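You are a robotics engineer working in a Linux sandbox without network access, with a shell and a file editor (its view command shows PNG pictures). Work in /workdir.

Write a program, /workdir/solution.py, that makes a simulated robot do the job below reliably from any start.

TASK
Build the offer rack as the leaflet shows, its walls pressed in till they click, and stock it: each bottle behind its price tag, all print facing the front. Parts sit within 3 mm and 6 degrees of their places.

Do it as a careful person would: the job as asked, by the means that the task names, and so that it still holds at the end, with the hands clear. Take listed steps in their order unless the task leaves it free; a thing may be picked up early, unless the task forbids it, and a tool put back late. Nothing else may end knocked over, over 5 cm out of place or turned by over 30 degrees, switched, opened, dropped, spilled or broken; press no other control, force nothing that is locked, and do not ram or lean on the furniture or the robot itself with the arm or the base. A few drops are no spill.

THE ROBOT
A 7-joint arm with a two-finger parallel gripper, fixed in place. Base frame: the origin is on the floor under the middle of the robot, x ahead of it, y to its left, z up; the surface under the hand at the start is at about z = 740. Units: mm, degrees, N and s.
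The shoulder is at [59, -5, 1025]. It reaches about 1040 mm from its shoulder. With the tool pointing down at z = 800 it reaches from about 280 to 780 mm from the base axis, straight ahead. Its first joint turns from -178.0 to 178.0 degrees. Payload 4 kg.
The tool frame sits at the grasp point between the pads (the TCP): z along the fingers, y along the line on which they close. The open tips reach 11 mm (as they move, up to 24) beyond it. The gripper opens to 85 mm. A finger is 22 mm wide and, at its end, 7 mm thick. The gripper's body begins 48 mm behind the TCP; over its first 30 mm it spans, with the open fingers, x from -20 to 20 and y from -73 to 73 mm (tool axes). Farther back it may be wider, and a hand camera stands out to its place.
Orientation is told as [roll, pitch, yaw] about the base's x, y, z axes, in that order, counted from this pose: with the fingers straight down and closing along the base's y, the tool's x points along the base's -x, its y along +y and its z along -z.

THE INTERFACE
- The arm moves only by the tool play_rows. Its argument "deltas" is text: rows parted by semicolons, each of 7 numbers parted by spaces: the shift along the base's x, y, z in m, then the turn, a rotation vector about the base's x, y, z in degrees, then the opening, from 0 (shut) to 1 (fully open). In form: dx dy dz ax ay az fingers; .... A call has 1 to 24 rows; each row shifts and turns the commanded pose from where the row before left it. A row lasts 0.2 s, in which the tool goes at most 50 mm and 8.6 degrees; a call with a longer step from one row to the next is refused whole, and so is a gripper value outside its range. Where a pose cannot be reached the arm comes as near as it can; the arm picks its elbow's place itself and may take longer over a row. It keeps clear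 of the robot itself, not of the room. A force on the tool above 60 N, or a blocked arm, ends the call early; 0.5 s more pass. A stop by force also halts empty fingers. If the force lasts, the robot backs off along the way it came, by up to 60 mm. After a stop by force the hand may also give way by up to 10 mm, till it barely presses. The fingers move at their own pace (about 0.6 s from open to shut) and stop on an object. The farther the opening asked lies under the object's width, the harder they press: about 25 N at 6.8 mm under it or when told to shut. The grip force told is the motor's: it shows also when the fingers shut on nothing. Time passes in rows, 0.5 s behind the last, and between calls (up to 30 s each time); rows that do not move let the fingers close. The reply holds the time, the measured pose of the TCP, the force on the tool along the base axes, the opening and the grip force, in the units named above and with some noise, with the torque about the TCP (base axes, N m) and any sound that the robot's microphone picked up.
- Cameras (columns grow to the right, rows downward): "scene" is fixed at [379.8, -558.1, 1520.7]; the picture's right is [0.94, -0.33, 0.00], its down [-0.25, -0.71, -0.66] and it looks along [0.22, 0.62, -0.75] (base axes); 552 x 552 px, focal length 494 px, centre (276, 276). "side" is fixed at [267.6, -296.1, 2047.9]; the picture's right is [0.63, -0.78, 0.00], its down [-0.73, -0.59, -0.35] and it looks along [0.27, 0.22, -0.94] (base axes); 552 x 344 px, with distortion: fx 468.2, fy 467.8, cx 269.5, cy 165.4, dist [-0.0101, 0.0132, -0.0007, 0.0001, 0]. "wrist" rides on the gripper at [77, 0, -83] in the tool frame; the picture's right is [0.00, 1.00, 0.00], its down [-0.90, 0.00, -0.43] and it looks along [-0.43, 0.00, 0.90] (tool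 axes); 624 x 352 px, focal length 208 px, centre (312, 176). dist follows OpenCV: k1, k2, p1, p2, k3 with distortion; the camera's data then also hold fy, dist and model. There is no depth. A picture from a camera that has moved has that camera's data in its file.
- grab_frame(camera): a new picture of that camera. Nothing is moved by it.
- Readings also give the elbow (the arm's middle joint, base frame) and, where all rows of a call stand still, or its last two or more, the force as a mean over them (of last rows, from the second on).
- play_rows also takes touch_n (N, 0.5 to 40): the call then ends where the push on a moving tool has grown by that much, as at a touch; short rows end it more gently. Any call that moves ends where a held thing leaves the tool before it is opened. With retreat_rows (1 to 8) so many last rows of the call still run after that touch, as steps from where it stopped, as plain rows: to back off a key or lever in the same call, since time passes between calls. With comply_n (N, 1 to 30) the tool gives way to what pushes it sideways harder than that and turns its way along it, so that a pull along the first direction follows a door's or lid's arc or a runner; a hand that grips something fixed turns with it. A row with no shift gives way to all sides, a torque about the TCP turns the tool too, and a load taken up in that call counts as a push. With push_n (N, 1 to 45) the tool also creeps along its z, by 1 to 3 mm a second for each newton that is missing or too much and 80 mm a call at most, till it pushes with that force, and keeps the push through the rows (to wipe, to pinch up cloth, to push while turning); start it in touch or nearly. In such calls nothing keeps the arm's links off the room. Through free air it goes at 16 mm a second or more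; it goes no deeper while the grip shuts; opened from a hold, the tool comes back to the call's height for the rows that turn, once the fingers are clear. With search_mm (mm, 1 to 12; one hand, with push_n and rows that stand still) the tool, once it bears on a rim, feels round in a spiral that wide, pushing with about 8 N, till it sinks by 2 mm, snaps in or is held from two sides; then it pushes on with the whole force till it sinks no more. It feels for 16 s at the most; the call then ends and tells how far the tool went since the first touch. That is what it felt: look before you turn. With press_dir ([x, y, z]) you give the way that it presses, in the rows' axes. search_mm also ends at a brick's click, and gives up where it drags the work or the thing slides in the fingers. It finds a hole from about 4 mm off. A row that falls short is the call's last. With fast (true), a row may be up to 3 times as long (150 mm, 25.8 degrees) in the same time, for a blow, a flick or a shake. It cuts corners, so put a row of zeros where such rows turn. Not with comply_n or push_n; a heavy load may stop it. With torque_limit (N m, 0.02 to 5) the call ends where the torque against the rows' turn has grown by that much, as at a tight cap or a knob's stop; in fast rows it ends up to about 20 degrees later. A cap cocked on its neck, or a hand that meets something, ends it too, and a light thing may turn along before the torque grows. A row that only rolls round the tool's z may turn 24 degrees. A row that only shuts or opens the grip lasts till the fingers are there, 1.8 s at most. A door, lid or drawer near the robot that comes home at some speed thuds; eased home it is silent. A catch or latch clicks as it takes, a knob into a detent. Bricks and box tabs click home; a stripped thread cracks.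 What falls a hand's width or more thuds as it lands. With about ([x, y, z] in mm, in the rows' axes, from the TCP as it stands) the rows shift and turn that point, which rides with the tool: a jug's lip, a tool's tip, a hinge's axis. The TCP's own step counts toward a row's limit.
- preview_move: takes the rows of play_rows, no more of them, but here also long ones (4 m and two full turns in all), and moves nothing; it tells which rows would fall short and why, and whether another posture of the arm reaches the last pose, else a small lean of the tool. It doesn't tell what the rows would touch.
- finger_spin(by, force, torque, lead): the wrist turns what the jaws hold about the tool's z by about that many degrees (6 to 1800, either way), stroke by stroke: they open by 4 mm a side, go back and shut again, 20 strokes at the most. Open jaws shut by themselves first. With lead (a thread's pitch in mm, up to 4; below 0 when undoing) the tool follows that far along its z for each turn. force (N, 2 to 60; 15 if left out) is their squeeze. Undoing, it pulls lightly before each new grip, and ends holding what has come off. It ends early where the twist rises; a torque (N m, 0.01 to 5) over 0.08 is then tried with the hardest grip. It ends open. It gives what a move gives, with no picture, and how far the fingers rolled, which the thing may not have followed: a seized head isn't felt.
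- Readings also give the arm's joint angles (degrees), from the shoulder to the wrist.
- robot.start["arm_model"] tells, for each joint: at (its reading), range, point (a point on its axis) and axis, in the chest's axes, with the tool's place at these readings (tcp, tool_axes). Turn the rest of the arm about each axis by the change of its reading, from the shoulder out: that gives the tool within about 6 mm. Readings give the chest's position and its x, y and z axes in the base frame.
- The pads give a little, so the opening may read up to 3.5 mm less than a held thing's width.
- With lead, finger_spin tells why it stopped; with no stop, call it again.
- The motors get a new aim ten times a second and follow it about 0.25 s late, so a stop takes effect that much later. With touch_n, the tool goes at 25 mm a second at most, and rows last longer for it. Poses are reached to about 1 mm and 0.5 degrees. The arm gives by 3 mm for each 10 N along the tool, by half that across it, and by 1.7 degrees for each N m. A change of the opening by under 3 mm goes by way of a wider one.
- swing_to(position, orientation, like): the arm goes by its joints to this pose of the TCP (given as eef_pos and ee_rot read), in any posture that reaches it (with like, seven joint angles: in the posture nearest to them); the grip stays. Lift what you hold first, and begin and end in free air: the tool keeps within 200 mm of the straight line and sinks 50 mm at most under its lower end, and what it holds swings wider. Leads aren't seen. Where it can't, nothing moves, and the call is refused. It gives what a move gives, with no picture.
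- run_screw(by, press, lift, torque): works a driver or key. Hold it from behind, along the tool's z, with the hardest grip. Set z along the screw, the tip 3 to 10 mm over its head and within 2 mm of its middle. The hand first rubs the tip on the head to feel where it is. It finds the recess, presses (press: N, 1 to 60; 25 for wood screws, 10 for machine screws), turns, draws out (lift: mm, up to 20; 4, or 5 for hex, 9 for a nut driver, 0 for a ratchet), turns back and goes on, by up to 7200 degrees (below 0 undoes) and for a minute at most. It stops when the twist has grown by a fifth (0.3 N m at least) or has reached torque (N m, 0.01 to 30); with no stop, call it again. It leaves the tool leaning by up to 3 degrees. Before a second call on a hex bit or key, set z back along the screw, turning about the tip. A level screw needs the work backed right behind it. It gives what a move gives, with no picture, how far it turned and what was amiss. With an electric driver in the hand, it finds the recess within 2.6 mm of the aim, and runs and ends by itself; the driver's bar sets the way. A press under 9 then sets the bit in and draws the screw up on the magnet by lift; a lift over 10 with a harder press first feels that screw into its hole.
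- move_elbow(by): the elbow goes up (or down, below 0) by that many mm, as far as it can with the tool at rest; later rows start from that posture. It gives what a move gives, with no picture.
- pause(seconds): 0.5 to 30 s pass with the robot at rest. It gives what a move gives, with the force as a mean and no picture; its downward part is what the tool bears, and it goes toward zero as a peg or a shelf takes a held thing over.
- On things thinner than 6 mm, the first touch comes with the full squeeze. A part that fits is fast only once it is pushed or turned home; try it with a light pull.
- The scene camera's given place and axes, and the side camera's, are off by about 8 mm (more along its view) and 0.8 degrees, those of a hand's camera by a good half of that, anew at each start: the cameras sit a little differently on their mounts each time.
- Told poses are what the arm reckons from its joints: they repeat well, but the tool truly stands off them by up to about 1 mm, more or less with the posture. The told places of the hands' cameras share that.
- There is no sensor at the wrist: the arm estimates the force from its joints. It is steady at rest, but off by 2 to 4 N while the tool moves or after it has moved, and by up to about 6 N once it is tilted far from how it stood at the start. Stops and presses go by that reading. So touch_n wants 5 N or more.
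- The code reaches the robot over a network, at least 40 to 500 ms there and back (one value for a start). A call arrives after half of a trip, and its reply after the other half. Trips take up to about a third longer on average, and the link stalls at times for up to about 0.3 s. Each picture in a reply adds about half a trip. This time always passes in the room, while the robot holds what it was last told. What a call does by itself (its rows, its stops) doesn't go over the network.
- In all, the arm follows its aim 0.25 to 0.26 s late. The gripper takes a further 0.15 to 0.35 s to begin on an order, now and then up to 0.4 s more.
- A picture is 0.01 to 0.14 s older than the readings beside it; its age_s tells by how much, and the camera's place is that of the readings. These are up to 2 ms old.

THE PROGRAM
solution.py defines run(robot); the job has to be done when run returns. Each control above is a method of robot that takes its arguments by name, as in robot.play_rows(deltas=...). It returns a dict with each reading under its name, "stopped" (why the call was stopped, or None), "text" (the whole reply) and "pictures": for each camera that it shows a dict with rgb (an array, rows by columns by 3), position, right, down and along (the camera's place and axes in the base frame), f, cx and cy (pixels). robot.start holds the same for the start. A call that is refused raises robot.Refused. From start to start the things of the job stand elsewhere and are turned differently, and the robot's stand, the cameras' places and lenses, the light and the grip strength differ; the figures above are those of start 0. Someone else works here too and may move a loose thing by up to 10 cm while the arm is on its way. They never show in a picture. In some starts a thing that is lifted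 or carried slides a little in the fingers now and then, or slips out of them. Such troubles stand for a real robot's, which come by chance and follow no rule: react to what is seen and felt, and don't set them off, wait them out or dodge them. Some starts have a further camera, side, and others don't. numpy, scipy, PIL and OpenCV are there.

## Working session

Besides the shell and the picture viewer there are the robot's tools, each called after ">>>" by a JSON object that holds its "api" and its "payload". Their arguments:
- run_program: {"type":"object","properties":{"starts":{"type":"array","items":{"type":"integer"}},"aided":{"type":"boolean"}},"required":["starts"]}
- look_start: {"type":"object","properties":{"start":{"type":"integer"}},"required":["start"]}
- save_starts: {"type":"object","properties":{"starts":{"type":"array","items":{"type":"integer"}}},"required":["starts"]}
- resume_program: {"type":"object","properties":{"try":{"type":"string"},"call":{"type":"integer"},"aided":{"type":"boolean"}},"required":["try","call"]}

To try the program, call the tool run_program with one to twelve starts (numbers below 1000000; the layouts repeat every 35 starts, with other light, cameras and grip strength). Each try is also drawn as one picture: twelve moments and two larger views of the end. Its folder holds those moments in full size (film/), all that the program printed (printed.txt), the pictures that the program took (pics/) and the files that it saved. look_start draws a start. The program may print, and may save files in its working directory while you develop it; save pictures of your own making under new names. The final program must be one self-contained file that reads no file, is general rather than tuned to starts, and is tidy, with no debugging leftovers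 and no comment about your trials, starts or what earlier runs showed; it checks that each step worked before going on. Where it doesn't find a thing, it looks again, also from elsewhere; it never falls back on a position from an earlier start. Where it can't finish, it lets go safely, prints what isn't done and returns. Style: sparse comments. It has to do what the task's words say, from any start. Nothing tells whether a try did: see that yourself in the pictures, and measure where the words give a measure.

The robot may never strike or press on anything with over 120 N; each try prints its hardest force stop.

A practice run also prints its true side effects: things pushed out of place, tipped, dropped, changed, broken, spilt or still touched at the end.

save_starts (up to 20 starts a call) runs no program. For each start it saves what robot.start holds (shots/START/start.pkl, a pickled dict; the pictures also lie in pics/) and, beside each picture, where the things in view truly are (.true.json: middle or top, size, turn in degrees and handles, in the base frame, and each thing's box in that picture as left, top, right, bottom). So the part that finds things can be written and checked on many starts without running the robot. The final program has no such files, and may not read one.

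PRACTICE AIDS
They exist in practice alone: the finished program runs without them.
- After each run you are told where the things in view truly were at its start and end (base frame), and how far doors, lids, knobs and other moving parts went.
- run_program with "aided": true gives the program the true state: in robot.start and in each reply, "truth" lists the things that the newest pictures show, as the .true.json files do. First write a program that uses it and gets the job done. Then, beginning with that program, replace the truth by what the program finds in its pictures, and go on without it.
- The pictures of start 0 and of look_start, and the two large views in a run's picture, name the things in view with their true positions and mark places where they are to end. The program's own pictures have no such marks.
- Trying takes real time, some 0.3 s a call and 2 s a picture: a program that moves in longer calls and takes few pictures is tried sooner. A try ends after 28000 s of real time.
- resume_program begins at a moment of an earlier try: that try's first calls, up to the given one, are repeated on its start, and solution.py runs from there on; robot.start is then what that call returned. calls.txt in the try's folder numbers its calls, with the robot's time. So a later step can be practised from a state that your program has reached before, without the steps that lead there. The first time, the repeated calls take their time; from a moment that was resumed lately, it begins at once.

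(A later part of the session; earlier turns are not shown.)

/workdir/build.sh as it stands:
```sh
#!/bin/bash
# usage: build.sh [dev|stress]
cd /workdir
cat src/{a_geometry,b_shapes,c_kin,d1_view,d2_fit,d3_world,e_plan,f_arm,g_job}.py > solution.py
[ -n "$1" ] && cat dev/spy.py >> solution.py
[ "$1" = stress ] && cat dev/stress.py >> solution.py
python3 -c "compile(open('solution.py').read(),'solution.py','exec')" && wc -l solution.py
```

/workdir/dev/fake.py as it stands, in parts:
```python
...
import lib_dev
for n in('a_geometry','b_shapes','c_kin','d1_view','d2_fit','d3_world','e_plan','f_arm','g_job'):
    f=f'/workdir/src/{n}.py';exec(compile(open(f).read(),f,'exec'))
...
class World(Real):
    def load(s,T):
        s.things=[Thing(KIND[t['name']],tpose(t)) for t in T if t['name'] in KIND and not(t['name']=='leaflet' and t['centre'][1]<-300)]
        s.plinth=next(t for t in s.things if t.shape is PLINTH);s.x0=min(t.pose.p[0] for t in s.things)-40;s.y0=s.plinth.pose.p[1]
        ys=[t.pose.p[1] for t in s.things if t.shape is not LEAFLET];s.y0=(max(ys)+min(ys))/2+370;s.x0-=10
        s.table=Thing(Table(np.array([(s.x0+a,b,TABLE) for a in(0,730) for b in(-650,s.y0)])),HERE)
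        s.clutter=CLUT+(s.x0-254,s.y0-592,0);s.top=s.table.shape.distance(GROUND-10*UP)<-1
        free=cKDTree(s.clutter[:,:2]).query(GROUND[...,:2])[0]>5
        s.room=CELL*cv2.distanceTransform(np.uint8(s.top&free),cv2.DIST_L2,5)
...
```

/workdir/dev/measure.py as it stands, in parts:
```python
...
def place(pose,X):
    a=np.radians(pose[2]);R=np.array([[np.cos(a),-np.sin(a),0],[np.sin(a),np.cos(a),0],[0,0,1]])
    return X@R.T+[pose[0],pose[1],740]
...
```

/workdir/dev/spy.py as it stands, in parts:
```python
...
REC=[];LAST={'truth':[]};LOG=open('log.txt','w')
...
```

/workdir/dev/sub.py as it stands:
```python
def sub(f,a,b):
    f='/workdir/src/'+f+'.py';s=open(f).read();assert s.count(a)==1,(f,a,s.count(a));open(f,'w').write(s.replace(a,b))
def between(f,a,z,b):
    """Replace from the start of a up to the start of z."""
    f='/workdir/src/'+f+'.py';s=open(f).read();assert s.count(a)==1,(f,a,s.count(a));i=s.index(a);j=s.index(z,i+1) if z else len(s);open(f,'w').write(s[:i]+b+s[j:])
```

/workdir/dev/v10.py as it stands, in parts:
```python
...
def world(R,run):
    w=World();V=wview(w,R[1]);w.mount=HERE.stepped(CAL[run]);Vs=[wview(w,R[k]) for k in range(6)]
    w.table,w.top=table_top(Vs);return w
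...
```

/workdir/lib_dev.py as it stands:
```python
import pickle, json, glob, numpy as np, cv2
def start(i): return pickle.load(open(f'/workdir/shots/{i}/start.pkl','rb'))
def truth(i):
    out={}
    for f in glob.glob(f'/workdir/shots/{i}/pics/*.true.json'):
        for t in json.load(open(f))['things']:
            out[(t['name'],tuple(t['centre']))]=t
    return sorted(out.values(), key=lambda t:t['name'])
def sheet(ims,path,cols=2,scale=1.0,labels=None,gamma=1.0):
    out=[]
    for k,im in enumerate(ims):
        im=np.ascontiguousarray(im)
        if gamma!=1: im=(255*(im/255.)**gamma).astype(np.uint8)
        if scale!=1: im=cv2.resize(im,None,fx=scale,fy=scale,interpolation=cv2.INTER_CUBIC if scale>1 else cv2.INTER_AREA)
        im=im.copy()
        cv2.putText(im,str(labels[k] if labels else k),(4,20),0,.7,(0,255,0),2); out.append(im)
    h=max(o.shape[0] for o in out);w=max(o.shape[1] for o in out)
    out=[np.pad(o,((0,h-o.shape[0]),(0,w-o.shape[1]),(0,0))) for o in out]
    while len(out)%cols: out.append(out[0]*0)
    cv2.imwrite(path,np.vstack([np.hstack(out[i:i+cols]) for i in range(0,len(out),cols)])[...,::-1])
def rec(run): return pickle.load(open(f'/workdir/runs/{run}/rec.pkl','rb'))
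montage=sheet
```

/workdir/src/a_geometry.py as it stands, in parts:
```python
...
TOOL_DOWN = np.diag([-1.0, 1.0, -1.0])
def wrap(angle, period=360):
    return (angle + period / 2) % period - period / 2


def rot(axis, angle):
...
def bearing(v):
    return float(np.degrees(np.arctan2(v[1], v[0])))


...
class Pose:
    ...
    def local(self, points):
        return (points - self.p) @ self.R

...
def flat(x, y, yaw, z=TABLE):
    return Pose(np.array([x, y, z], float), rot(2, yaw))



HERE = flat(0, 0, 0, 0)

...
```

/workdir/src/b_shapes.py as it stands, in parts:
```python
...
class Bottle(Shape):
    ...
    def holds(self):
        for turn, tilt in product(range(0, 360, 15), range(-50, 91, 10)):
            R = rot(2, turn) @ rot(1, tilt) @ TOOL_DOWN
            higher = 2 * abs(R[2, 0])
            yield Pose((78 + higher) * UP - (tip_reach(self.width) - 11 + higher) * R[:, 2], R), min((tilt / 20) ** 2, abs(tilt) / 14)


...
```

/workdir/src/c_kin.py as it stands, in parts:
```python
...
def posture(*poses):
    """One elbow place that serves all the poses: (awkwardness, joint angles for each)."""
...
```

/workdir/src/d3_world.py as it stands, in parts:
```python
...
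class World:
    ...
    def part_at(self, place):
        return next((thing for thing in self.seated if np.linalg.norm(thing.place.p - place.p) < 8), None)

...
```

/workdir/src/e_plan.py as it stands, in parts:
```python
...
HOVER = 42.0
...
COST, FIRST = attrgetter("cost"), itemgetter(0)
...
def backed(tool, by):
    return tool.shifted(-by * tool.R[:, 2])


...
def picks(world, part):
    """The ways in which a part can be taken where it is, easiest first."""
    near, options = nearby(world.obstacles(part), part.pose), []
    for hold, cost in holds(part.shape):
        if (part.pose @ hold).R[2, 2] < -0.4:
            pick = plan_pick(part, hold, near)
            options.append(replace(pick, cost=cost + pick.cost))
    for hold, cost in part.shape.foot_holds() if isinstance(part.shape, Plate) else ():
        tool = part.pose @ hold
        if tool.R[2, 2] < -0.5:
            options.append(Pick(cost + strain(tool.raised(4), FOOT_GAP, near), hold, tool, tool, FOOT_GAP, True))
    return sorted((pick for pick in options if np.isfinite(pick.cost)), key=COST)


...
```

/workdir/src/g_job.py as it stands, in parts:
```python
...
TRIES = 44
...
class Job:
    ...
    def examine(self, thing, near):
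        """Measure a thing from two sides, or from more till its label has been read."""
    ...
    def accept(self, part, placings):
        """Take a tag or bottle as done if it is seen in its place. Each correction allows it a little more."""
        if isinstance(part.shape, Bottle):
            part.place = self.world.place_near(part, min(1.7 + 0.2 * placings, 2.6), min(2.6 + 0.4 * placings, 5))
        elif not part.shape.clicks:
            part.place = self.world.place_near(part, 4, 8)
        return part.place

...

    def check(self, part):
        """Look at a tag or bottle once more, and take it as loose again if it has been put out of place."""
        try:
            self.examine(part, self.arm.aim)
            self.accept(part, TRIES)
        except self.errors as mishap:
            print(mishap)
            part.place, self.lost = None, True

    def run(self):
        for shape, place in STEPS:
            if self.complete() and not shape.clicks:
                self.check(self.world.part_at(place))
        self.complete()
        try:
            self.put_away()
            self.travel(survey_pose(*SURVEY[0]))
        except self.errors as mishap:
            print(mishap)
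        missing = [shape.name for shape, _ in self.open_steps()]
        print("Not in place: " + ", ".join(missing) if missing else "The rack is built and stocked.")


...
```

```bash
cd /workdir && n=$(grep -n "ACCEPT 8 1 " runs/017_start128/log.txt | cut -d: -f1); sed -n "$((n-28)),$((n+150))p" runs/017_start128/log.txt | grep -v -E "PIC|# confirm|views_from" | cut -c1-190; grep "plinth at" runs/017_start128/log.txt | tail -1; python3 - <<'E'
import pickle
R=pickle.load(open('/workdir/runs/017_start128/rec2.pkl','rb'))
print([t for t in R[-1][1]['truth'] if 'plinth' in t['name']])
E
```

```text
418 t973.9 follow<go<travel<travel  [536.3, -129.1, 870.7] [-0.2, 0.2, -31.3] F[-1.0, 0.9, 0.9] g60.5/0.0 q[-28, 37, -21, 91, 15, 55, 151]  
420 t974.9 follow<go<take  [536.3, -129.4, 870.6] [-0.2, 0.2, -31.3] F[-1.3, 1.1, 0.8] g60.5/0.1 q[-28, 37, -21, 91, 15, 55, 151]  
421 t976.8 follow<approach<take {'touch_n': 9} [535.3, -129.3, 843.6] [-0.2, 0.2, -31.3] F[-1.1, 2.1, 1.2] g60.5/0.0 q[-28, 40, -20, 93, 17, 51, 150]  
422 t978.2 follow<approach<take {'touch_n': 9} [537.4, -128.8, 828.6] [-0.2, 0.2, -31.3] F[-0.6, 1.8, 0.5] g60.5/0.0 q[-27, 41, -20, 93, 17, 49, 149]  
423 t979.4 grip<take  [537.2, -128.9, 828.5] [-0.2, 0.2, -30.8] F[-0.6, 1.7, 0.8] g47.2/0.0 q[-28, 41, -20, 93, 17, 49, 150]  
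424 t981.0 grip<take  [537.3, -128.9, 828.6] [-0.1, 0.2, -31.2] F[-1.0, 1.1, 0.1] g38.0/35.2 q[-28, 41, -20, 93, 17, 49, 150]  
# took iron bottle lean 0 cost 0.1 gap 60 foot False tipped False
425 t982.4 follow<withdraw<perform<advance  [536.8, -128.6, 870.4] [-0.1, 0.2, -31.2] F[-0.6, 0.8, -1.2] g38.0/35.2 q[-29, 38, -22, 91, 16, 55, 151]  
426 t989.1 follow<travel<travel<carry_to<perform  [544.9, -124.2, 869.8] [-0.2, -0.1, -145.0] F[-0.6, 0.9, -1.9] g38.0/34.7 q[-9, 36, 9, 90, -6, 54, 55]  
427 t994.5 follow<travel<travel<carry_to<perform  [553.3, -23.6, 869.8] [0.7, -0.5, 165.8] F[-0.7, 0.6, 0.0] g38.0/35.0 q[12, 37, 22, 92, -15, 55, 2]  
428 t999.5 follow<travel<travel<carry_to<perform  [588.3, 140.2, 943.4] [0.0, -0.1, 176.6] F[-0.5, -0.3, -0.7] g38.0/34.9 q[26, 37, 20, 74, -13, 71, -9]  
430 t1000.4 follow<go<carry_to<perform  [567.0, 140.8, 943.7] [0.0, 0.0, 176.6] F[-0.2, -0.3, -0.4] g38.0/35.6 q[27, 35, 20, 79, -12, 69, -9]  
431 t1004.8 follow<approach<put<perform {'touch_n': 6} [566.9, 141.4, 870.7] [0.0, -0.1, 176.6] F[-0.8, 1.1, 0.4] g38.0/34.9 q[26, 39, 19, 85, -14, 58, -8]  
432 t1006.4 follow<approach<put<perform {'touch_n': 6} [565.7, 140.9, 855.7] [0.0, -0.1, 176.6] F[-1.9, 1.0, 1.0] g38.0/34.9 q[26, 40, 18, 86, -14, 56, -8]  
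433 t1007.7 follow<approach<put<perform {'touch_n': 6} [565.5, 140.9, 850.7] [0.0, -0.1, 176.6] F[-1.9, 0.6, 0.4] g38.0/35.1 q[26, 41, 18, 86, -14, 55, -7]  stopped in row 4: touch; the comm
434 t1008.9 grip<let_go<put<perform  [565.5, 140.9, 850.7] [0.0, -0.1, 176.6] F[-1.8, 0.6, -0.1] g47.2/0.0 q[26, 41, 18, 86, -14, 55, -7]  
435 t1010.3 follow<withdraw<let_go<put  [565.2, 141.2, 892.8] [0.0, -0.1, 176.6] F[-0.7, 0.8, -0.1] g47.2/0.0 q[26, 38, 19, 84, -13, 61, -8]  
# examined 2 iron bottle at [566, 139, 804] e[-0.0, 0.7, -0.5] yaw 1.2 tilt 0/0
# ACCEPT 8 1 False off [-2.7, -0.5, -0.0] -0.5 true ([-2.5, -0.2, 0.5], -2, 0)
441 t1020.9 grip<take  [548.6, 262.5, 901.9] [0.0, 0.1, 176.6] F[-0.8, 1.8, -0.6] g60.5/0.0 q[28, 40, 0, 76, 0, 64, -32]  
442 t1022.5 follow<go<travel<travel  [566.1, 138.2, 892.9] [-0.1, 0.1, 176.2] F[-0.9, 1.4, 1.1] g60.5/0.1 q[15, 37, 0, 84, 0, 59, -19]  
444 t1023.7 follow<go<take  [566.1, 138.5, 892.4] [-0.1, 0.1, 176.2] F[-1.1, 1.1, 1.0] g60.5/0.0 q[15, 37, 0, 84, 0, 60, -19]  
445 t1025.6 follow<approach<take {'touch_n': 9} [566.0, 138.5, 865.4] [-0.1, 0.1, 176.2] F[-1.2, 1.4, 1.1] g60.5/0.0 q[15, 39, 0, 85, 0, 56, -19]  
446 t1027.0 follow<approach<take {'touch_n': 9} [566.3, 138.8, 850.2] [-0.1, 0.1, 176.2] F[-1.3, 0.1, -0.1] g60.5/0.0 q[15, 40, 0, 86, 0, 53, -19]  
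447 t1028.2 grip<take  [566.0, 138.8, 850.1] [-0.1, 0.1, 176.2] F[-1.3, 0.0, -0.2] g47.2/0.0 q[15, 40, 0, 86, 0, 53, -19]  
448 t1029.3 grip<take  [566.0, 138.7, 850.3] [0.0, 0.1, 176.2] F[-1.3, 0.1, 0.1] g38.0/36.0 q[15, 40, 0, 86, 0, 54, -19]  
# took iron bottle lean 0 cost 0.0 gap 60 foot False tipped False
449 t1030.7 follow<resists_pull<perform<advance {'touch_n': 8} [565.3, 138.5, 856.8] [0.0, 0.1, 176.2] F[-1.0, -0.1, -2.8] g38.0/36.2 q[15, 40, 0, 86, 0, 54, -19]  
450 t1031.7 follow<perform<advance {'touch_n': 8} [565.4, 141.1, 856.1] [0.0, 0.1, 176.7] F[-1.0, -0.4, -2.0] g38.0/35.2 q[15, 40, 0, 86, 0, 54, -19]  
451 t1033.1 follow<approach<put<perform {'touch_n': 6} [566.0, 141.2, 850.4] [0.0, 0.1, 176.7] F[-1.4, 0.6, -1.0] g38.0/35.8 q[15, 40, 0, 86, 0, 54, -19]  stopped in row 4: touch; the comman
452 t1034.2 grip<let_go<put<perform  [566.0, 141.2, 850.4] [0.0, 0.1, 176.7] F[-1.3, 0.6, -0.9] g47.5/0.1 q[15, 40, 0, 86, 0, 54, -19]  
453 t1035.6 follow<withdraw<let_go<put  [565.6, 141.1, 893.0] [-0.1, 0.2, 176.7] F[-1.3, 0.5, -1.4] g47.5/0.1 q[15, 37, 0, 83, 0, 60, -19]  
# examined 2 iron bottle at [566, 139, 804] e[0.1, 1.8, -0.5] yaw 0.6 tilt 0/0
# ACCEPT 8 2 False off [-2.7, -0.6, -0.0] -0.1 true ([-3.5, -0.3, 0.5], -1, 0)
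459 t1046.8 grip<take  [547.3, 262.3, 902.0] [0.0, 0.1, 176.8] F[-1.4, 1.4, 0.5] g60.5/0.0 q[29, 40, 1, 76, -1, 64, -31]  
460 t1048.2 follow<go<travel<travel  [565.7, 139.2, 893.3] [-0.2, 0.1, 176.8] F[-1.3, 1.1, 0.0] g60.5/0.1 q[16, 37, 1, 84, -1, 60, -18]  
462 t1049.3 follow<go<take  [565.5, 138.6, 892.1] [0.0, 0.1, 176.8] F[-1.1, 0.1, 1.2] g60.5/0.1 q[16, 37, 1, 84, -1, 59, -18]  
463 t1051.3 follow<approach<take {'touch_n': 9} [565.9, 138.7, 865.6] [0.0, 0.1, 176.8] F[0.3, 0.9, 0.4] g60.5/0.0 q[16, 39, 1, 85, -1, 56, -18]  
464 t1052.7 follow<approach<take {'touch_n': 9} [565.6, 138.4, 850.4] [0.0, 0.1, 176.8] F[-0.6, 0.5, 1.3] g60.5/0.0 q[16, 40, 1, 86, -1, 53, -18]  
465 t1053.8 grip<take  [565.6, 138.4, 850.3] [0.0, 0.1, 176.8] F[-0.5, 0.5, 1.6] g47.2/0.0 q[16, 40, 1, 86, -1, 53, -18]  
466 t1055.5 grip<take  [565.6, 138.4, 850.5] [0.0, 0.1, 176.8] F[-0.4, 0.7, 2.3] g38.0/35.7 q[16, 40, 1, 86, -1, 53, -18]  
# took iron bottle lean 0 cost 0.0 gap 60 foot False tipped False
467 t1056.9 follow<resists_pull<perform<advance {'touch_n': 8} [565.8, 139.2, 856.0] [0.0, 0.1, 176.8] F[-0.8, -0.1, -0.2] g38.0/35.7 q[16, 40, 1, 86, -1, 54, -18]  
468 t1058.0 follow<perform<advance {'touch_n': 8} [564.8, 143.2, 855.7] [0.0, 0.1, 176.8] F[-0.4, -0.5, 1.0] g38.0/36.0 q[16, 40, 1, 86, -1, 54, -18]  
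469 t1059.5 follow<approach<put<perform {'touch_n': 6} [564.9, 143.6, 850.4] [0.1, 0.1, 176.8] F[-0.9, 0.1, 1.0] g38.0/36.8 q[16, 40, 1, 86, -1, 54, -18]  stopped in row 4: touch; the comman
470 t1060.6 grip<let_go<put<perform  [565.0, 143.6, 850.4] [0.0, 0.1, 176.8] F[-0.6, 0.3, 0.9] g47.5/0.2 q[16, 40, 1, 86, -1, 54, -18]  
471 t1062.0 follow<withdraw<let_go<put  [564.1, 143.4, 893.4] [0.0, 0.2, 176.8] F[0.5, 0.3, -0.6] g47.5/0.0 q[16, 37, 1, 84, -1, 59, -18]  
# examined 2 iron bottle at [565, 139, 804] e[0.1, 1.0, -0.5] yaw -0.1 tilt 0/0
# ACCEPT 8 3 False off [-2.3, 0.5, -0.0] -1.7 true ([-2.6, 0.8, 0.5], -2, 0)
477 t1071.7 grip<take  [534.1, 25.0, 902.1] [0.3, 0.0, 176.7] F[-1.4, 2.3, 0.4] g60.5/0.0 q[4, 30, 1, 93, 0, 56, -6]  
478 t1073.0 follow<go<travel<travel  [565.6, 138.9, 892.8] [0.4, 0.0, 174.9] F[-0.6, 0.1, -0.7] g60.5/0.1 q[16, 37, 1, 83, 0, 60, -20]  
480 t1074.2 follow<go<take  [565.4, 139.4, 892.9] [0.0, 0.1, 174.9] F[-0.8, 0.8, -0.5] g60.5/0.0 q[16, 37, 1, 84, -1, 60, -20]  
481 t1076.2 follow<approach<take {'touch_n': 9} [565.9, 139.4, 865.9] [0.0, 0.1, 174.9] F[-0.9, 1.3, 1.6] g60.5/0.1 q[16, 39, 1, 85, -1, 56, -20]  
482 t1077.5 follow<approach<take {'touch_n': 9} [564.5, 139.8, 850.5] [0.0, 0.1, 174.9] F[-1.1, 1.3, 2.4] g60.5/0.2 q[16, 40, 1, 87, -1, 53, -20]  
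483 t1078.7 grip<take  [564.7, 139.5, 850.5] [0.0, 0.1, 174.9] F[-1.2, 1.0, 2.0] g47.2/0.1 q[16, 40, 1, 87, -1, 53, -20]  
484 t1080.3 grip<take  [564.7, 139.5, 850.7] [0.0, 0.1, 174.9] F[-1.2, 1.0, 2.0] g38.0/35.9 q[16, 40, 1, 87, -1, 53, -20]  
# took iron bottle lean 0 cost 0.1 gap 60 foot False tipped False
485 t1081.7 follow<resists_pull<perform<advance {'touch_n': 8} [564.1, 139.6, 855.6] [0.0, 0.1, 174.9] F[-0.7, 0.1, -0.4] g38.0/35.5 q[16, 40, 1, 86, -1, 54, -20]  
486 t1082.9 follow<perform<advance {'touch_n': 8} [565.7, 144.2, 856.2] [0.0, 0.1, 176.4] F[-1.4, -0.2, -1.0] g38.0/35.7 q[16, 40, 1, 86, 0, 54, -19]  
487 t1084.2 follow<approach<put<perform {'touch_n': 6} [566.0, 144.0, 850.4] [0.0, 0.1, 176.4] F[-0.8, 0.3, 0.7] g38.0/35.7 q[16, 40, 1, 86, 0, 54, -19]  stopped in row 4: touch; the command
488 t1085.4 grip<let_go<put<perform  [566.0, 144.0, 850.3] [0.0, 0.1, 176.9] F[-0.6, 0.5, 0.3] g47.2/0.1 q[16, 40, 0, 86, 0, 54, -18]  
489 t1086.8 follow<withdraw<let_go<put  [565.5, 144.3, 892.9] [0.0, 0.2, 176.9] F[-0.8, 0.1, -1.7] g47.2/0.0 q[16, 37, 0, 83, 0, 60, -19]  
# examined 2 iron bottle at [562, 141, 804] e[0.2, 1.0, -0.5] yaw -2.8 tilt 0/0
# ACCEPT 8 4 False off [-0.7, 3.3, -0.0] 16.6 true ([-0.7, 3.9, 0.5], 19, 0)
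495 t1096.7 grip<take  [533.3, 25.5, 901.9] [-0.1, 0.2, 176.5] F[0.1, 1.4, -0.3] g60.5/0.1 q[3, 30, 0, 94, 0, 56, -6]  
496 t1098.3 follow<go<travel<travel  [564.4, 141.7, 893.8] [0.1, -10.2, -151.8] F[-2.0, 0.7, 1.4] g60.5/0.0 q[14, 44, -6, 70, 6, 76, 8]  
498 t1099.5 follow<go<take  [564.0, 141.6, 893.6] [0.0, -10.1, -151.9] F[-1.8, 1.0, 1.4] g60.5/0.1 q[13, 44, -6, 71, 6, 76, 8]  
499 t1101.4 follow<approach<take {'touch_n': 9} [563.6, 141.8, 865.8] [0.0, -10.1, -151.9] F[-1.8, 2.1, 2.0] g60.5/0.1 q[14, 46, -6, 73, 7, 72, 7]  
500 t1102.8 follow<approach<take {'touch_n': 9} [564.1, 142.2, 851.0] [0.0, -10.1, -151.9] F[-2.3, -0.2, 1.7] g60.5/0.0 q[14, 47, -6, 74, 7, 70, 7]  
501 t1104.0 grip<take  [564.0, 142.2, 850.9] [0.0, -10.1, -151.9] F[-2.2, -0.1, 1.3] g47.2/0.2 q[14, 47, -6, 74, 7, 70, 7]  
502 t1105.6 grip<take  [564.1, 142.1, 851.0] [0.0, -10.1, -151.9] F[-2.2, -0.4, 1.3] g37.2/35.9 q[14, 47, -6, 74, 7, 70, 7]  
# took iron bottle lean 10 cost 0.0 gap 60 foot False tipped False
503 t1107.0 follow<resists_pull<perform<advance {'touch_n': 8} [564.3, 142.7, 856.6] [0.0, -10.1, -151.9] F[-1.5, 1.5, -0.1] g37.2/35.3 q[14, 46, -6, 73, 7, 71, 7]  
504 t1109.4 follow<perform<advance {'touch_n': 8} [569.6, 144.4, 855.8] [0.1, -10.2, -168.2] F[-1.2, 1.4, -1.1] g37.2/35.7 q[14, 47, -3, 71, 2, 72, -5]  
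505 t1110.7 follow<approach<put<perform {'touch_n': 6} [569.5, 144.3, 851.1] [0.1, -10.2, -168.2] F[-1.5, 1.2, -0.1] g37.2/35.5 q[14, 48, -3, 72, 2, 71, -5]  stopped in row 4: touch; the com
506 t1111.9 grip<let_go<put<perform  [569.5, 144.3, 851.1] [0.1, -10.2, -168.2] F[-1.5, 1.2, -0.2] g47.2/0.0 q[14, 48, -3, 72, 2, 71, -5]  
507 t1113.2 follow<withdraw<let_go<put  [569.5, 144.4, 893.5] [0.1, -10.1, -168.2] F[-1.1, 0.9, -1.4] g47.2/0.1 q[14, 45, -3, 69, 2, 76, -5]  
# examined 2 iron bottle at [567, 144, 804] e[0.4, 1.0, -0.5] yaw -0.5 tilt 0/0
# ACCEPT 8 5 False off [2.3, -1.4, -0.0] 2.8 true ([2.5, -0.9, 0.5], 3, 0)
513 t1125.3 grip<take  [515.0, 65.7, 930.0] [13.5, -12.2, 145.6] F[-0.3, 1.6, -0.6] g60.0/0.1 q[10, 39, 2, 74, 1, 84, -42]  
514 t1127.1 follow<go<travel<travel  [566.9, 143.5, 893.5] [0.1, 0.0, 179.6] F[-0.7, 0.4, 1.5] g60.0/0.1 q[10, 38, -9, 82, 6, 60, -21]  
516 t1128.3 follow<go<take  [567.0, 143.6, 893.3] [0.0, 0.0, 179.5] F[-0.9, 0.4, 1.2] g60.0/0.1 q[10, 38, -9, 82, 6, 60, -21]  
517 t1130.2 follow<approach<take {'touch_n': 9} [566.8, 143.6, 865.3] [0.1, -0.1, 179.5] F[-0.6, 1.9, 1.9] g60.0/0.0 q[11, 40, -9, 84, 7, 56, -21]  
518 t1131.6 follow<approach<take {'touch_n': 9} [567.4, 144.2, 851.0] [0.1, 0.0, 179.5] F[-1.0, 2.8, 1.3] g60.0/0.0 q[11, 41, -8, 85, 7, 54, -22]  
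519 t1132.8 grip<take  [567.4, 144.2, 851.0] [0.1, 0.0, 179.5] F[-1.0, 2.9, 1.3] g47.2/0.0 q[11, 41, -8, 85, 7, 54, -22]  
520 t1134.4 grip<take  [567.4, 144.1, 851.2] [0.0, 0.0, 179.5] F[-1.1, 3.0, 1.3] g38.0/35.8 q[11, 41, -8, 85, 7, 54, -22]  
# took iron bottle lean 0 cost 0.0 gap 60 foot False tipped False
521 t1135.8 follow<resists_pull<perform<advance {'touch_n': 8} [567.8, 144.3, 856.7] [0.1, 0.0, 179.6] F[-1.1, 2.0, 0.2] g38.0/35.7 q[11, 40, -8, 85, 7, 55, -22]  
522 t1136.8 follow<perform<advance {'touch_n': 8} [566.9, 143.7, 856.9] [0.1, 0.0, 176.8] F[-1.2, 2.6, 1.0] g38.0/36.0 q[11, 40, -8, 85, 6, 55, -24]  
523 t1138.1 follow<approach<put<perform {'touch_n': 6} [566.6, 143.4, 851.1] [0.1, -0.1, 176.8] F[-1.6, 2.5, 3.1] g38.0/34.9 q[11, 41, -8, 85, 6, 54, -24]  stopped in row 4: touch; the comma
524 t1139.3 grip<let_go<put<perform  [566.6, 143.4, 851.0] [0.1, -0.1, 176.8] F[-1.3, 2.3, 2.8] g47.2/0.1 q[11, 41, -8, 85, 6, 54, -24]  
525 t1140.7 follow<withdraw<let_go<put  [566.7, 144.0, 893.4] [0.1, -0.1, 176.8] F[-1.9, 2.3, 0.1] g47.2/0.2 q[11, 38, -8, 82, 6, 60, -23]  
# examined 2 iron bottle at [566, 139, 804] e[0.3, 1.3, -0.5] yaw 0.8 tilt 0/0
# ACCEPT 8 6 True off [-2.2, -0.8, -0.0] 2.1 true ([-2.5, -0.2, 0.5], 1, 0)
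532 t1159.5 follow<go<travel<travel  [663.3, -79.5, 896.7] [-7.6, -20.7, 22.9] F[-4.0, 1.6, -1.1] g85.2/0.1 q[-9, 35, 1, 91, -10, 33, -141]  
# examined 2 lutein bottle at [637, 25, 782] e[-0.2, 1.2, 0.5] yaw -0.3 tilt 0/0
536 t1176.5 grip<take  [666.5, 123.5, 901.3] [10.1, -19.7, -25.7] F[-2.0, 0.2, 0.6] g60.5/0.1 q[14, 36, 1, 89, 7, 34, 138]  
537 t1177.5 follow<go<travel<travel  [665.7, 123.1, 938.7] [10.0, -19.7, -25.7] F[-1.4, 3.1, 0.9] g60.5/0.0 q[13, 33, 0, 86, 7, 40, 138]  
538 t1189.3 swing<travel<travel<take  [631.5, 27.5, 909.3] [0.0, 29.9, 156.9] F[-1.6, 0.9, 0.3] g60.5/0.1 q[-4, 32, -23, 102, 57, 36, -80]  
539 t1190.2 follow<go<travel<travel  [631.1, 27.7, 870.9] [0.0, 29.8, 156.9] F[-1.9, 2.3, 1.6] g60.5/0.1 q[-1, 35, -18, 105, 63, 31, -88]  
541 t1191.2 follow<go<take  [631.0, 27.7, 871.4] [0.0, 29.9, 156.9] F[-1.6, 2.1, 1.0] g60.5/0.0 q[-1, 35, -18, 105, 63, 31, -88]  
542 t1193.2 follow<approach<take {'touch_n': 9} [631.5, 26.8, 844.0] [0.1, 29.8, 156.9] F[-2.1, 2.7, 1.5] g60.5/0.0 q[1, 38, -15, 106, 68, 28, -94]  
543 t1194.6 follow<approach<take {'touch_n': 9} [631.3, 28.4, 828.9] [0.1, 29.8, 156.9] F[-1.1, 2.3, 1.4] g60.5/0.1 q[3, 39, -13, 107, 72, 26, -98]  
544 t1195.7 grip<take  [631.4, 28.4, 829.2] [0.1, 29.8, 156.9] F[-1.2, 2.1, 1.1] g47.2/0.0 q[3, 39, -13, 107, 72, 26, -98]  
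545 t1197.4 grip<take  [630.8, 28.9, 829.5] [0.1, 30.0, 156.9] F[-1.0, 1.9, 4.0] g38.0/35.4 q[3, 39, -13, 107, 72, 26, -99]  
# took lutein bottle lean 30 cost 0.2 gap 60 foot False tipped False
546 t1198.8 follow<withdraw<perform<advance  [630.9, 27.7, 871.4] [0.0, 30.0, 156.8] F[-2.8, 2.4, -0.6] g38.0/35.9 q[-1, 35, -18, 105, 63, 30, -88]  
547 t1201.5 follow<go<travel<travel  [630.3, 28.3, 984.9] [0.1, 29.9, 156.9] F[-2.1, 1.6, -1.9] g38.0/35.0 q[-9, 26, -29, 96, 46, 45, -68]  
548 t1213.2 swing<travel<travel<carry_to<perform  [543.8, 201.6, 1021.6] [0.1, 22.1, -3.6] F[-0.6, 1.6, 0.1] g38.0/35.4 q[12, 50, -17, 40, 2, 111, 151]  
549 t1214.4 follow<go<travel<travel  [544.4, 201.9, 945.2] [0.0, 30.1, -3.4] F[0.8, 1.7, -0.1] g38.0/35.7 q[12, 59, -17, 39, 1, 111, 152]  
# MISHAP in confirm the plinth is not where it was
# MISHAP in advance the plinth is not where it was
551 t1217.0 follow<go<travel<travel  [529.0, 236.6, 1097.5] [-0.1, 14.1, -3.3] F[-1.0, 1.6, 0.1] g38.0/35.1 q[18, 44, -18, 36, 4, 114, 146]  
552 t1229.6 swing<travel<travel<stand<put_away  [470.1, 302.0, 1099.2] [-0.2, 29.9, 150.1] F[-2.1, 1.0, 0.7] g38.0/35.1 q[54, 22, 0, 77, 30, 79, -89]  
553 t1231.5 follow<go<travel<travel  [470.1, 301.8, 871.7] [0.0, 30.1, 150.1] F[-2.1, 2.8, 0.1] g38.0/34.6 q[57, 36, 4, 100, 38, 48, -110]  
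554 t1233.1 follow<approach<stand<put_away {'touch_n': 5} [469.2, 301.3, 851.3] [0.1, 30.0, 150.1] F[-2.8, 2.7, 0.4] g38.0/35.4 q[57, 38, 5, 100, 39, 45, -112]  
555 t1235.2 follow<approach<stand<put_away {'touch_n': 5} [469.9, 301.7, 829.8] [0.1, 30.0, 150.2] F[-3.0, 1.5, 1.1] g38.0/35.0 q[58, 41, 6, 101, 40, 42, -114]  stopped in row 8: touch; the 
556 t1236.6 grip<let_go<stand<put_away  [470.0, 301.7, 829.8] [0.1, 30.0, 150.1] F[-2.6, 1.7, 1.0] g52.8/0.0 q[58, 41, 6, 101, 40, 42, -114]  
557 t1237.9 follow<withdraw<let_go<stand  [470.6, 301.6, 872.5] [0.1, 30.0, 150.1] F[-1.4, 1.5, -1.0] g52.8/0.0 q[57, 36, 5, 99, 38, 48, -110]  
558 t1238.9 follow<withdraw<recover  [470.3, 301.8, 896.9] [0.1, 30.0, 150.2] F[-1.5, 2.0, -1.1] g52.8/0.1 q[56, 34, 4, 98, 37, 51, -107]  
559 t1240.1 follow<go<travel<travel  [470.6, 301.1, 973.3] [0.0, 29.9, 150.1] F[-2.9, 0.7, 0.8] g52.8/0.1 q[55, 28, 3, 92, 33, 61, -100]  
# confirm 1 plinth at [547, 172, 751] e[-0.6, 1.1, 0.0] yaw -0.3 tilt 0/0
[{'name': 'rack plinth', 'centre': [548.0, 171.0, 751.0], 'size': [152.0, 172.0, 22.0], 'yaw': 87.0, 'tilt': 0, 'foot_top_z': [740.0, 762.0]}]
```

```bash
cd /workdir && cat > dev/p1.py <<'E'
"""Where a bottle ends against where the hand had it, in the hand's axes."""
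exec(open('/workdir/dev/vc.py').read())
import glob,re
rows=[]
for d in sorted(x for a in sys.argv[1:] for x in glob.glob(f'/workdir/runs/{a}*')):
    run=os.path.basename(d);L=open(d+'/log.txt').read().split('\n');REC=pickle.load(open(d+'/rec2.pkl','rb'))
    took=None
    def tool(k):
        r=REC[k][1];return Pose(np.array(r['eef_pos']),Rotation.from_euler('xyz',r['ee_rot'],degrees=True).as_matrix()@TOOL_DOWN)
    def near(k,step,p):
        while 0<k<len(REC):
            if REC[k][0]=='grab_frame':
                c=[t for t in REC[k][1].get('truth',[]) if 'bottle' in t['name'] and np.hypot(*(np.array(t['centre'])-p)[:2])<22]
                if c: return c[0]
            k+=step
    for i,l in enumerate(L):
        if l.startswith('# took'): took=(int(L[i-1].split()[0]),l) if 'bottle' in l else None
        if 'grip<let_go<put' in l and took:
            k=int(l.split()[0]);a,b=tool(took[0]),tool(k)
            t0,t1=near(took[0],-1,a.p),near(k,1,b.p)
            if not(t0 and t1) or t0['tilt']>2 or t1['tilt']>2: continue
            before=a.local(np.array(t0['centre']));after=b.local(np.array(t1['centre']))
            turn=wrap((t1['yaw']-bearing(b.R[:,1]))-(t0['yaw']-bearing(a.R[:,1])))
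            rows.append((run,k,round(a.lean),round(bearing(b.R[:,1])),np.linalg.norm(a.p-b.p)<30,*(after-before)[[0,2]],before[1],after[1],turn,REC[k-1][1]['force'][2],REC[k-1][1]['grasp_force'],t0['size']))
print(rows[0][-1])
A=np.array([r[2:-1] for r in rows],float)
print(len(A),'dx,dz,y0,y1,turn mean',A[:,3:8].mean(0),'std',A[:,3:8].std(0))
for lo,hi in((0,3),(3,15),(15,25),(25,60)):
    m=(A[:,0]>=lo)&(A[:,0]<hi);print(lo,hi,m.sum(),A[m,3:8].mean(0),A[m,3:8].std(0))
for r in rows:
    if abs(r[8])>2.2 or abs(r[5])>2.5 or abs(r[9])>5: print(r[:5],np.array(r[5:-1]))
E
python3 dev/p1.py 015 016 017
```

```text
[49.0, 49.0, 85.0]
160 dx,dz,y0,y1,turn mean [-0.38 -0.88 -0.12  0.75 -0.9 ] std [ 1.46  6.69  1.11  1.56 13.45]
0 3 43 [-0.09 -0.4  -0.12  2.17  0.59] [1.05 0.52 0.84 2.25 3.03]
3 15 47 [-0.11 -0.48  0.03  0.08 -0.13] [0.49 0.87 0.83 0.67 1.46]
15 25 11 [ -1.83  -8.35  -0.78   0.09 -15.85] [ 4.36 24.14  2.56  0.48 48.4 ]
25 60 58 [-0.54 -0.16 -0.14  0.38  0.21] [0.86 0.8  0.96 0.68 0.87]
('015_start109', 563, 0, -70, np.False_) [-1.71 -1.01 -1.    4.29  0.1   0.   38.4 ]
('015_start110', 415, 10, -33, np.False_) [ 0.15 -0.73 -1.73  1.84 -5.8   0.5  24.6 ]
('015_start111', 509, 0, 51, np.True_) [ 1.45 -0.    0.39  2.63  0.7   0.   36.4 ]
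('015_start111', 527, 0, 50, np.True_) [-0.15  0.19  0.21  2.62  0.    0.2  37.3 ]
('015_start113', 433, 40, -149, np.False_) [-2.91  0.97 -1.19  0.57 -0.54 -1.   21.1 ]
('015_start113', 522, 0, -164, np.False_) [-0.35 -1.09 -0.12  3.9   0.2   0.6  21.9 ]
('016_start116', 396, 20, 62, np.False_) [-1.25 -0.48 -2.63 -0.22 -5.93  0.8  43.7 ]
('016_start118', 284, 0, 61, np.False_) [-0.72 -0.88  0.07  3.41 -0.5   0.8  28.6 ]
('016_start120', 645, 0, 173, np.False_) [ 2.94 -0.91 -0.61 -4.59  2.9   0.2  22.8 ]
('016_start120', 681, 0, -172, np.True_) [-0.02  0.21 -0.55  4.6   0.5   0.7  22.8 ]
('016_start120', 804, 10, -127, np.False_) [-0.58 -0.7  -0.13  1.39  5.55  0.6  23.  ]
('016_start122', 275, 0, -75, np.False_) [-0.13 -1.4  -0.5   2.69 -0.3   0.   25.5 ]
('016_start124', 327, 0, 11, np.True_) [-0.93  0.11  1.45  4.41  0.6   1.2  30.3 ]
('016_start133', 494, 0, 28, np.False_) [-1.15 -0.91 -0.27 -4.75 -2.2   0.2  30.9 ]
('017_start127', 513, 0, -3, np.False_) [ 0.03 -1.1  -1.18  4.    0.2  -0.4  29.8 ]
('017_start127', 531, 0, -3, np.True_) [-0.88 -0.11  1.04  3.39 -0.4  -0.6  30.5 ]
('017_start127', 549, 0, -3, np.True_) [ 0.8  -0.21  1.18  4.11 -0.9  -0.3  30.2 ]
('017_start127', 567, 0, -3, np.True_) [ 0.36  0.12  0.08  4.87  0.   -0.2  30.4 ]
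('017_start128', 434, 0, -93, np.False_) [ 0.37 -0.91 -1.53  2.87 -0.8   0.4  35.1 ]
('017_start128', 452, 0, -93, np.True_) [ 0.2   0.1   0.7   4.19  0.5  -1.   35.8 ]
('017_start128', 470, 0, -93, np.True_) [-0.16 -0.1   1.38  5.59 -1.    1.   36.8 ]
('017_start128', 488, 0, -93, np.True_) [-4.21 -0.41  1.47  4.21 19.    0.7  35.7 ]
('017_start128', 524, 0, -93, np.True_) [ 0.17 -0.19  1.1   5.34  0.7   3.1  34.9 ]
('017_start129', 574, 0, -159, np.False_) [ 0.24 -0.5   0.14  2.85  1.7   2.   24.3 ]
('017_start129', 592, 0, -159, np.True_) [ 0.06  0.4   0.58  2.94  0.    1.9  24.9 ]
('017_start129', 610, 0, -159, np.True_) [-0.14 -0.    1.13  3.72  0.4   1.6  24.9 ]
('017_start130', 479, 0, 60, np.True_) [ 0.3  -0.09 -0.6   3.16 -0.2  -1.2  32.5 ]
('017_start134', 536, 20, -107, np.False_) [ -15.47  -84.69   -8.15   -0.31 -168.8     2.1    30.6 ]
('017_start135', 627, 0, -70, np.False_) [ 0.13  0.19  0.68  3.22  2.4   1.2  42.7 ]
('017_start135', 645, 0, -70, np.True_) [ 0.66  0.2  -0.2   3.21 -0.5   0.6  44.3 ]
('017_start135', 673, 0, -70, np.True_) [ 0.36 -0.11  0.34  4.58 -1.    0.7  43.2 ]
('017_start135', 775, 10, -25, np.False_) [-0.99 -0.14  0.1  -0.11 -5.18 -1.9  43.1 ]
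```

```bash
cd /workdir && python3 - <<'E'
exec(open('/workdir/dev/sub.py').read())
sub('b_shapes','''        for turn, tilt in product(range(0, 360, 15), range(-50, 91, 10)):
''','''        """The hand always leans: square to the bottle, it may drag that aside as it opens."""
        for turn, tilt in product(range(0, 360, 15), filter(None, range(-50, 91, 10))):
''')
sub('e_plan','''    return sorted((pick for pick in options if np.isfinite(pick.cost)), key=COST)
''','''    options = [pick for pick in options if np.isfinite(pick.cost)]
    return sorted((pick for pick in options if part.upright or np.isfinite(posture(backed(pick.entry, HOVER))[0])), key=COST)
''')
sub('g_job','''min(1.7 + 0.2 * placings, 2.6), min(2.6 + 0.4 * placings, 5))''','''min(1.6 + 0.12 * placings, 2.8), min(2.6 + 0.35 * placings, 5.4))''')
sub('g_job','''    def check(self, part):
        """Look at a tag or bottle once more, and take it as loose again if it has been put out of place."""
        try:
            self.examine(part, self.arm.aim)
            self.accept(part, TRIES)
''','''    def check(self, place):
        """Look at a tag or bottle once more, and take it as loose again if it has been put out of place."""
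        part = self.world.part_at(place)
        try:
            self.examine(part, self.arm.aim)
            self.accept(part, self.placings[place] + 5)
''')
sub('g_job','''                self.check(self.world.part_at(place))''','''                self.check(place)''')
sub('a_geometry','''    return Pose(np.array([x, y, z], float), rot(2, yaw))



HERE''','''    return Pose(np.array([x, y, z], float), rot(2, yaw))


HERE''')
E
cat dev/fake.py | head -70
```

```text
"""Kinematic stand-in: runs Job over the saved layouts without the simulator."""
import sys,time,pickle,traceback; sys.path.insert(0,'/workdir')
import lib_dev
for n in('a_geometry','b_shapes','c_kin','d1_view','d2_fit','d3_world','e_plan','f_arm','g_job'):
    f=f'/workdir/src/{n}.py';exec(compile(open(f).read(),f,'exec'))
KIND={'rack plinth':PLINTH,'red header board':HEADER,'blue front fence':FENCE,'grey divider':DIVIDER,'brown price tag':IRON_TAG,'purple price tag':LUTEIN_TAG,'small iron bottle':IRON,'small lutein bottle':LUTEIN,'leaflet':LEAFLET}
def tpose(t):
    p=flat(*t['centre'][:2],t['yaw']+(90 if 'div' in t['name'] else 0),TABLE)
    return p@flat(0,-96.5,0,0) if t['name']=='leaflet' else p
Real=World
CLUT=next(s for s in pickle.load(open('/workdir/runs/013_start101/snap.pkl','rb')) if s['kind']=='confirm')['clutter'].astype(float);CLUT=CLUT[(CLUT[:,1]<-100)&(CLUT[:,0]>300)]
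class World(Real):
    def load(s,T):
        s.things=[Thing(KIND[t['name']],tpose(t)) for t in T if t['name'] in KIND and not(t['name']=='leaflet' and t['centre'][1]<-300)]
        s.plinth=next(t for t in s.things if t.shape is PLINTH);s.x0=min(t.pose.p[0] for t in s.things)-40;s.y0=s.plinth.pose.p[1]
        ys=[t.pose.p[1] for t in s.things if t.shape is not LEAFLET];s.y0=(max(ys)+min(ys))/2+370;s.x0-=10
        s.table=Thing(Table(np.array([(s.x0+a,b,TABLE) for a in(0,730) for b in(-650,s.y0)])),HERE)
        s.clutter=CLUT+(s.x0-254,s.y0-592,0);s.top=s.table.shape.distance(GROUND-10*UP)<-1
        free=cKDTree(s.clutter[:,:2]).query(GROUND[...,:2])[0]>5
        s.room=CELL*cv2.distanceTransform(np.uint8(s.top&free),cv2.DIST_L2,5)
    def view(s,*a): return None
    def find_all(s,views):
        if not s.things: s.load(s.T)
        return []
    def calibrate(s,views): pass
    def vanished(s,*a): return []
    def track(s,*a): return True
    track_rack=turn_by_label=track
class Robot:
    class Refused(Exception): pass
    def __init__(s,st):
        s.start=st;s.q=np.array(st['joint angles'],float);s.pose=Arm(s).pose;s.gap=85;s.t=0;s.pics=0;s.bad=0
    def rep(s):
        return {'eef_pos':s.pose.p,'ee_rot':Rotation.from_matrix(s.pose.R@TOOL_DOWN).as_euler('xyz',degrees=True),'joint angles':s.q,'finger_gap':max(s.gap,s.job.arm.width or 0),'stopped':None,'force':[0,0,0],'heard':'snap'}
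    def play_rows(s,deltas,**k):
        for r in deltas.split(';'):
            v=np.array(r.split(),float);s.pose=s.pose.stepped(np.r_[v[:3]*1000,v[3:6]]);s.gap=v[6]*85;s.t+=.2
            if not np.isfinite(postures(s.pose)[1].min()): s.bad+=1
            else: s.q=nearest_posture(s.pose,s.q)
        s.t+=.8
        return s.rep()
    def swing_to(s,position,orientation,like):
        s.pose=Pose(np.array(position),Rotation.from_euler('xyz',orientation,degrees=True).as_matrix()@TOOL_DOWN);s.t+=1+abs(np.array(like)-s.q).max()/20;s.q=np.array(like)
        return s.rep()
    def grab_frame(s,camera): s.pics+=1;return {'pictures':{'wrist':None}}
def make(i):
    r=Robot(lib_dev.start(i));job=r.job=Job(r);job.world.T=lib_dev.truth(i);arm=job.arm;job.notes=[]
    oa=arm.approach
    arm.approach=lambda goal,stages,force,away=UP: oa(goal,[max(d,0) for d in stages],force,away)
    arm.holding=lambda w: True
    ot,os_,ov=job.take,job.stand,job.views_from
    def take(part,pick,views):
        if pick.cost>4: job.notes.append(f'{part.shape.name[:6]} pick {pick.cost:.0f}')
        if len(views)<2: job.notes.append(f'{part.shape.name[:6]} views {len(views)}')
        ot(part,pick,views)
    def stand(*a): job.notes.append('stand '+arm.part.shape.name[:6]);os_(*a)
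    otr=job.travel
    def travel(*a):
        try: otr(*a)
        except Mishap as e: job.notes.append(f'[{e} {traceback.extract_stack()[-2].name}]');raise
    job.take,job.stand,job.travel=take,stand,travel
    return job,r
if __name__=='__main__':
    for i in map(int,sys.argv[1:]) if sys.argv[1:] else range(35):
        job,r=make(i);t0=time.time()
        try: job.run()
        except Exception as e: traceback.print_exc()
        print(i,'seated',len(job.world.seated),'t',round(r.t),'pics',r.pics,'bad',r.bad,'cpu',round(time.time()-t0),job.notes,flush=True)
```

```bash
cd /workdir && export OMP_NUM_THREADS=1; (timeout 560 python3 dev/fake.py $(seq 0 17) > /tmp/fa.txt 2>&1 &); timeout 560 python3 dev/fake.py $(seq 18 34) > /tmp/fb.txt 2>&1; sleep 20; cat /tmp/fa.txt /tmp/fb.txt | cut -c1-200; ./build.sh stress
```

```text
The rack is built and stocked.
0 seated 11 t 828 pics 78 bad 0 cpu 34 []
The rack is built and stocked.
1 seated 11 t 829 pics 78 bad 0 cpu 33 ['header pick 7']
The rack is built and stocked.
2 seated 11 t 762 pics 78 bad 0 cpu 33 ['header pick 5', 'lutein pick 5']
The rack is built and stocked.
3 seated 11 t 717 pics 78 bad 0 cpu 28 []
The rack is built and stocked.
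4 seated 11 t 783 pics 78 bad 0 cpu 30 []
The rack is built and stocked.
5 seated 11 t 802 pics 78 bad 0 cpu 26 []
The rack is built and stocked.
6 seated 11 t 850 pics 81 bad 0 cpu 32 ['front  pick 5', 'stand lutein']
The rack is built and stocked.
7 seated 11 t 859 pics 80 bad 0 cpu 61 []
The rack is built and stocked.
8 seated 11 t 729 pics 78 bad 0 cpu 26 []
The rack is built and stocked.
9 seated 11 t 679 pics 78 bad 0 cpu 25 []
The rack is built and stocked.
10 seated 11 t 843 pics 78 bad 0 cpu 31 []
The rack is built and stocked.
11 seated 11 t 733 pics 78 bad 0 cpu 27 []
The rack is built and stocked.
12 seated 11 t 773 pics 78 bad 0 cpu 28 ['lutein pick 6']
The rack is built and stocked.
13 seated 11 t 789 pics 78 bad 0 cpu 30 []
The rack is built and stocked.
14 seated 11 t 739 pics 78 bad 0 cpu 41 ['iron p pick 6']
The rack is built and stocked.
15 seated 11 t 827 pics 81 bad 0 cpu 46 ['header pick 9', 'lutein pick 4', 'stand lutein']
The rack is built and stocked.
16 seated 11 t 755 pics 78 bad 0 cpu 25 []
The rack is built and stocked.
18 seated 11 t 765 pics 78 bad 0 cpu 31 []
The rack is built and stocked.
19 seated 11 t 874 pics 80 bad 0 cpu 43 []
The rack is built and stocked.
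20 seated 11 t 735 pics 78 bad 0 cpu 20 []
The rack is built and stocked.
21 seated 11 t 796 pics 78 bad 0 cpu 39 ['divide pick 4']
The rack is built and stocked.
22 seated 11 t 759 pics 78 bad 0 cpu 26 []
The rack is built and stocked.
23 seated 11 t 848 pics 78 bad 0 cpu 29 []
The rack is built and stocked.
24 seated 11 t 820 pics 78 bad 0 cpu 34 ['header pick 5', 'front  pick 5', 'iron p pick 5']
The rack is built and stocked.
25 seated 11 t 742 pics 78 bad 0 cpu 26 []
The rack is built and stocked.
26 seated 11 t 715 pics 78 bad 0 cpu 21 []
The rack is built and stocked.
27 seated 11 t 822 pics 78 bad 0 cpu 32 []
The rack is built and stocked.
28 seated 11 t 874 pics 86 bad 0 cpu 51 ['header pick 5', 'stand iron b', 'stand lutein']
The rack is built and stocked.
29 seated 11 t 808 pics 78 bad 0 cpu 32 []
The rack is built and stocked.
30 seated 11 t 707 pics 78 bad 0 cpu 29 ['iron b pick 5']
The rack is built and stocked.
31 seated 11 t 774 pics 78 bad 0 cpu 39 []
The rack is built and stocked.
32 seated 11 t 816 pics 81 bad 0 cpu 46 ['stand lutein']
The rack is built and stocked.
33 seated 11 t 697 pics 78 bad 0 cpu 38 []
Still running in the background as job /tmp/bash_jobs.1000/7e58e9630bce (pid 9327).
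```

```bash
cd /workdir && tail -5 /tmp/bash_jobs.1000/7e58e9630bce/stdout; tail -2 /tmp/fa.txt; tail -3 solution.py
```

```text
The rack is built and stocked.
32 seated 11 t 816 pics 81 bad 0 cpu 46 ['stand lutein']
The rack is built and stocked.
33 seated 11 t 697 pics 78 bad 0 cpu 38 []
2443 solution.py
The rack is built and stocked.
16 seated 11 t 755 pics 78 bad 0 cpu 25 []
        return f(**k)
    return g
Spy.__getattr__=dropping
```

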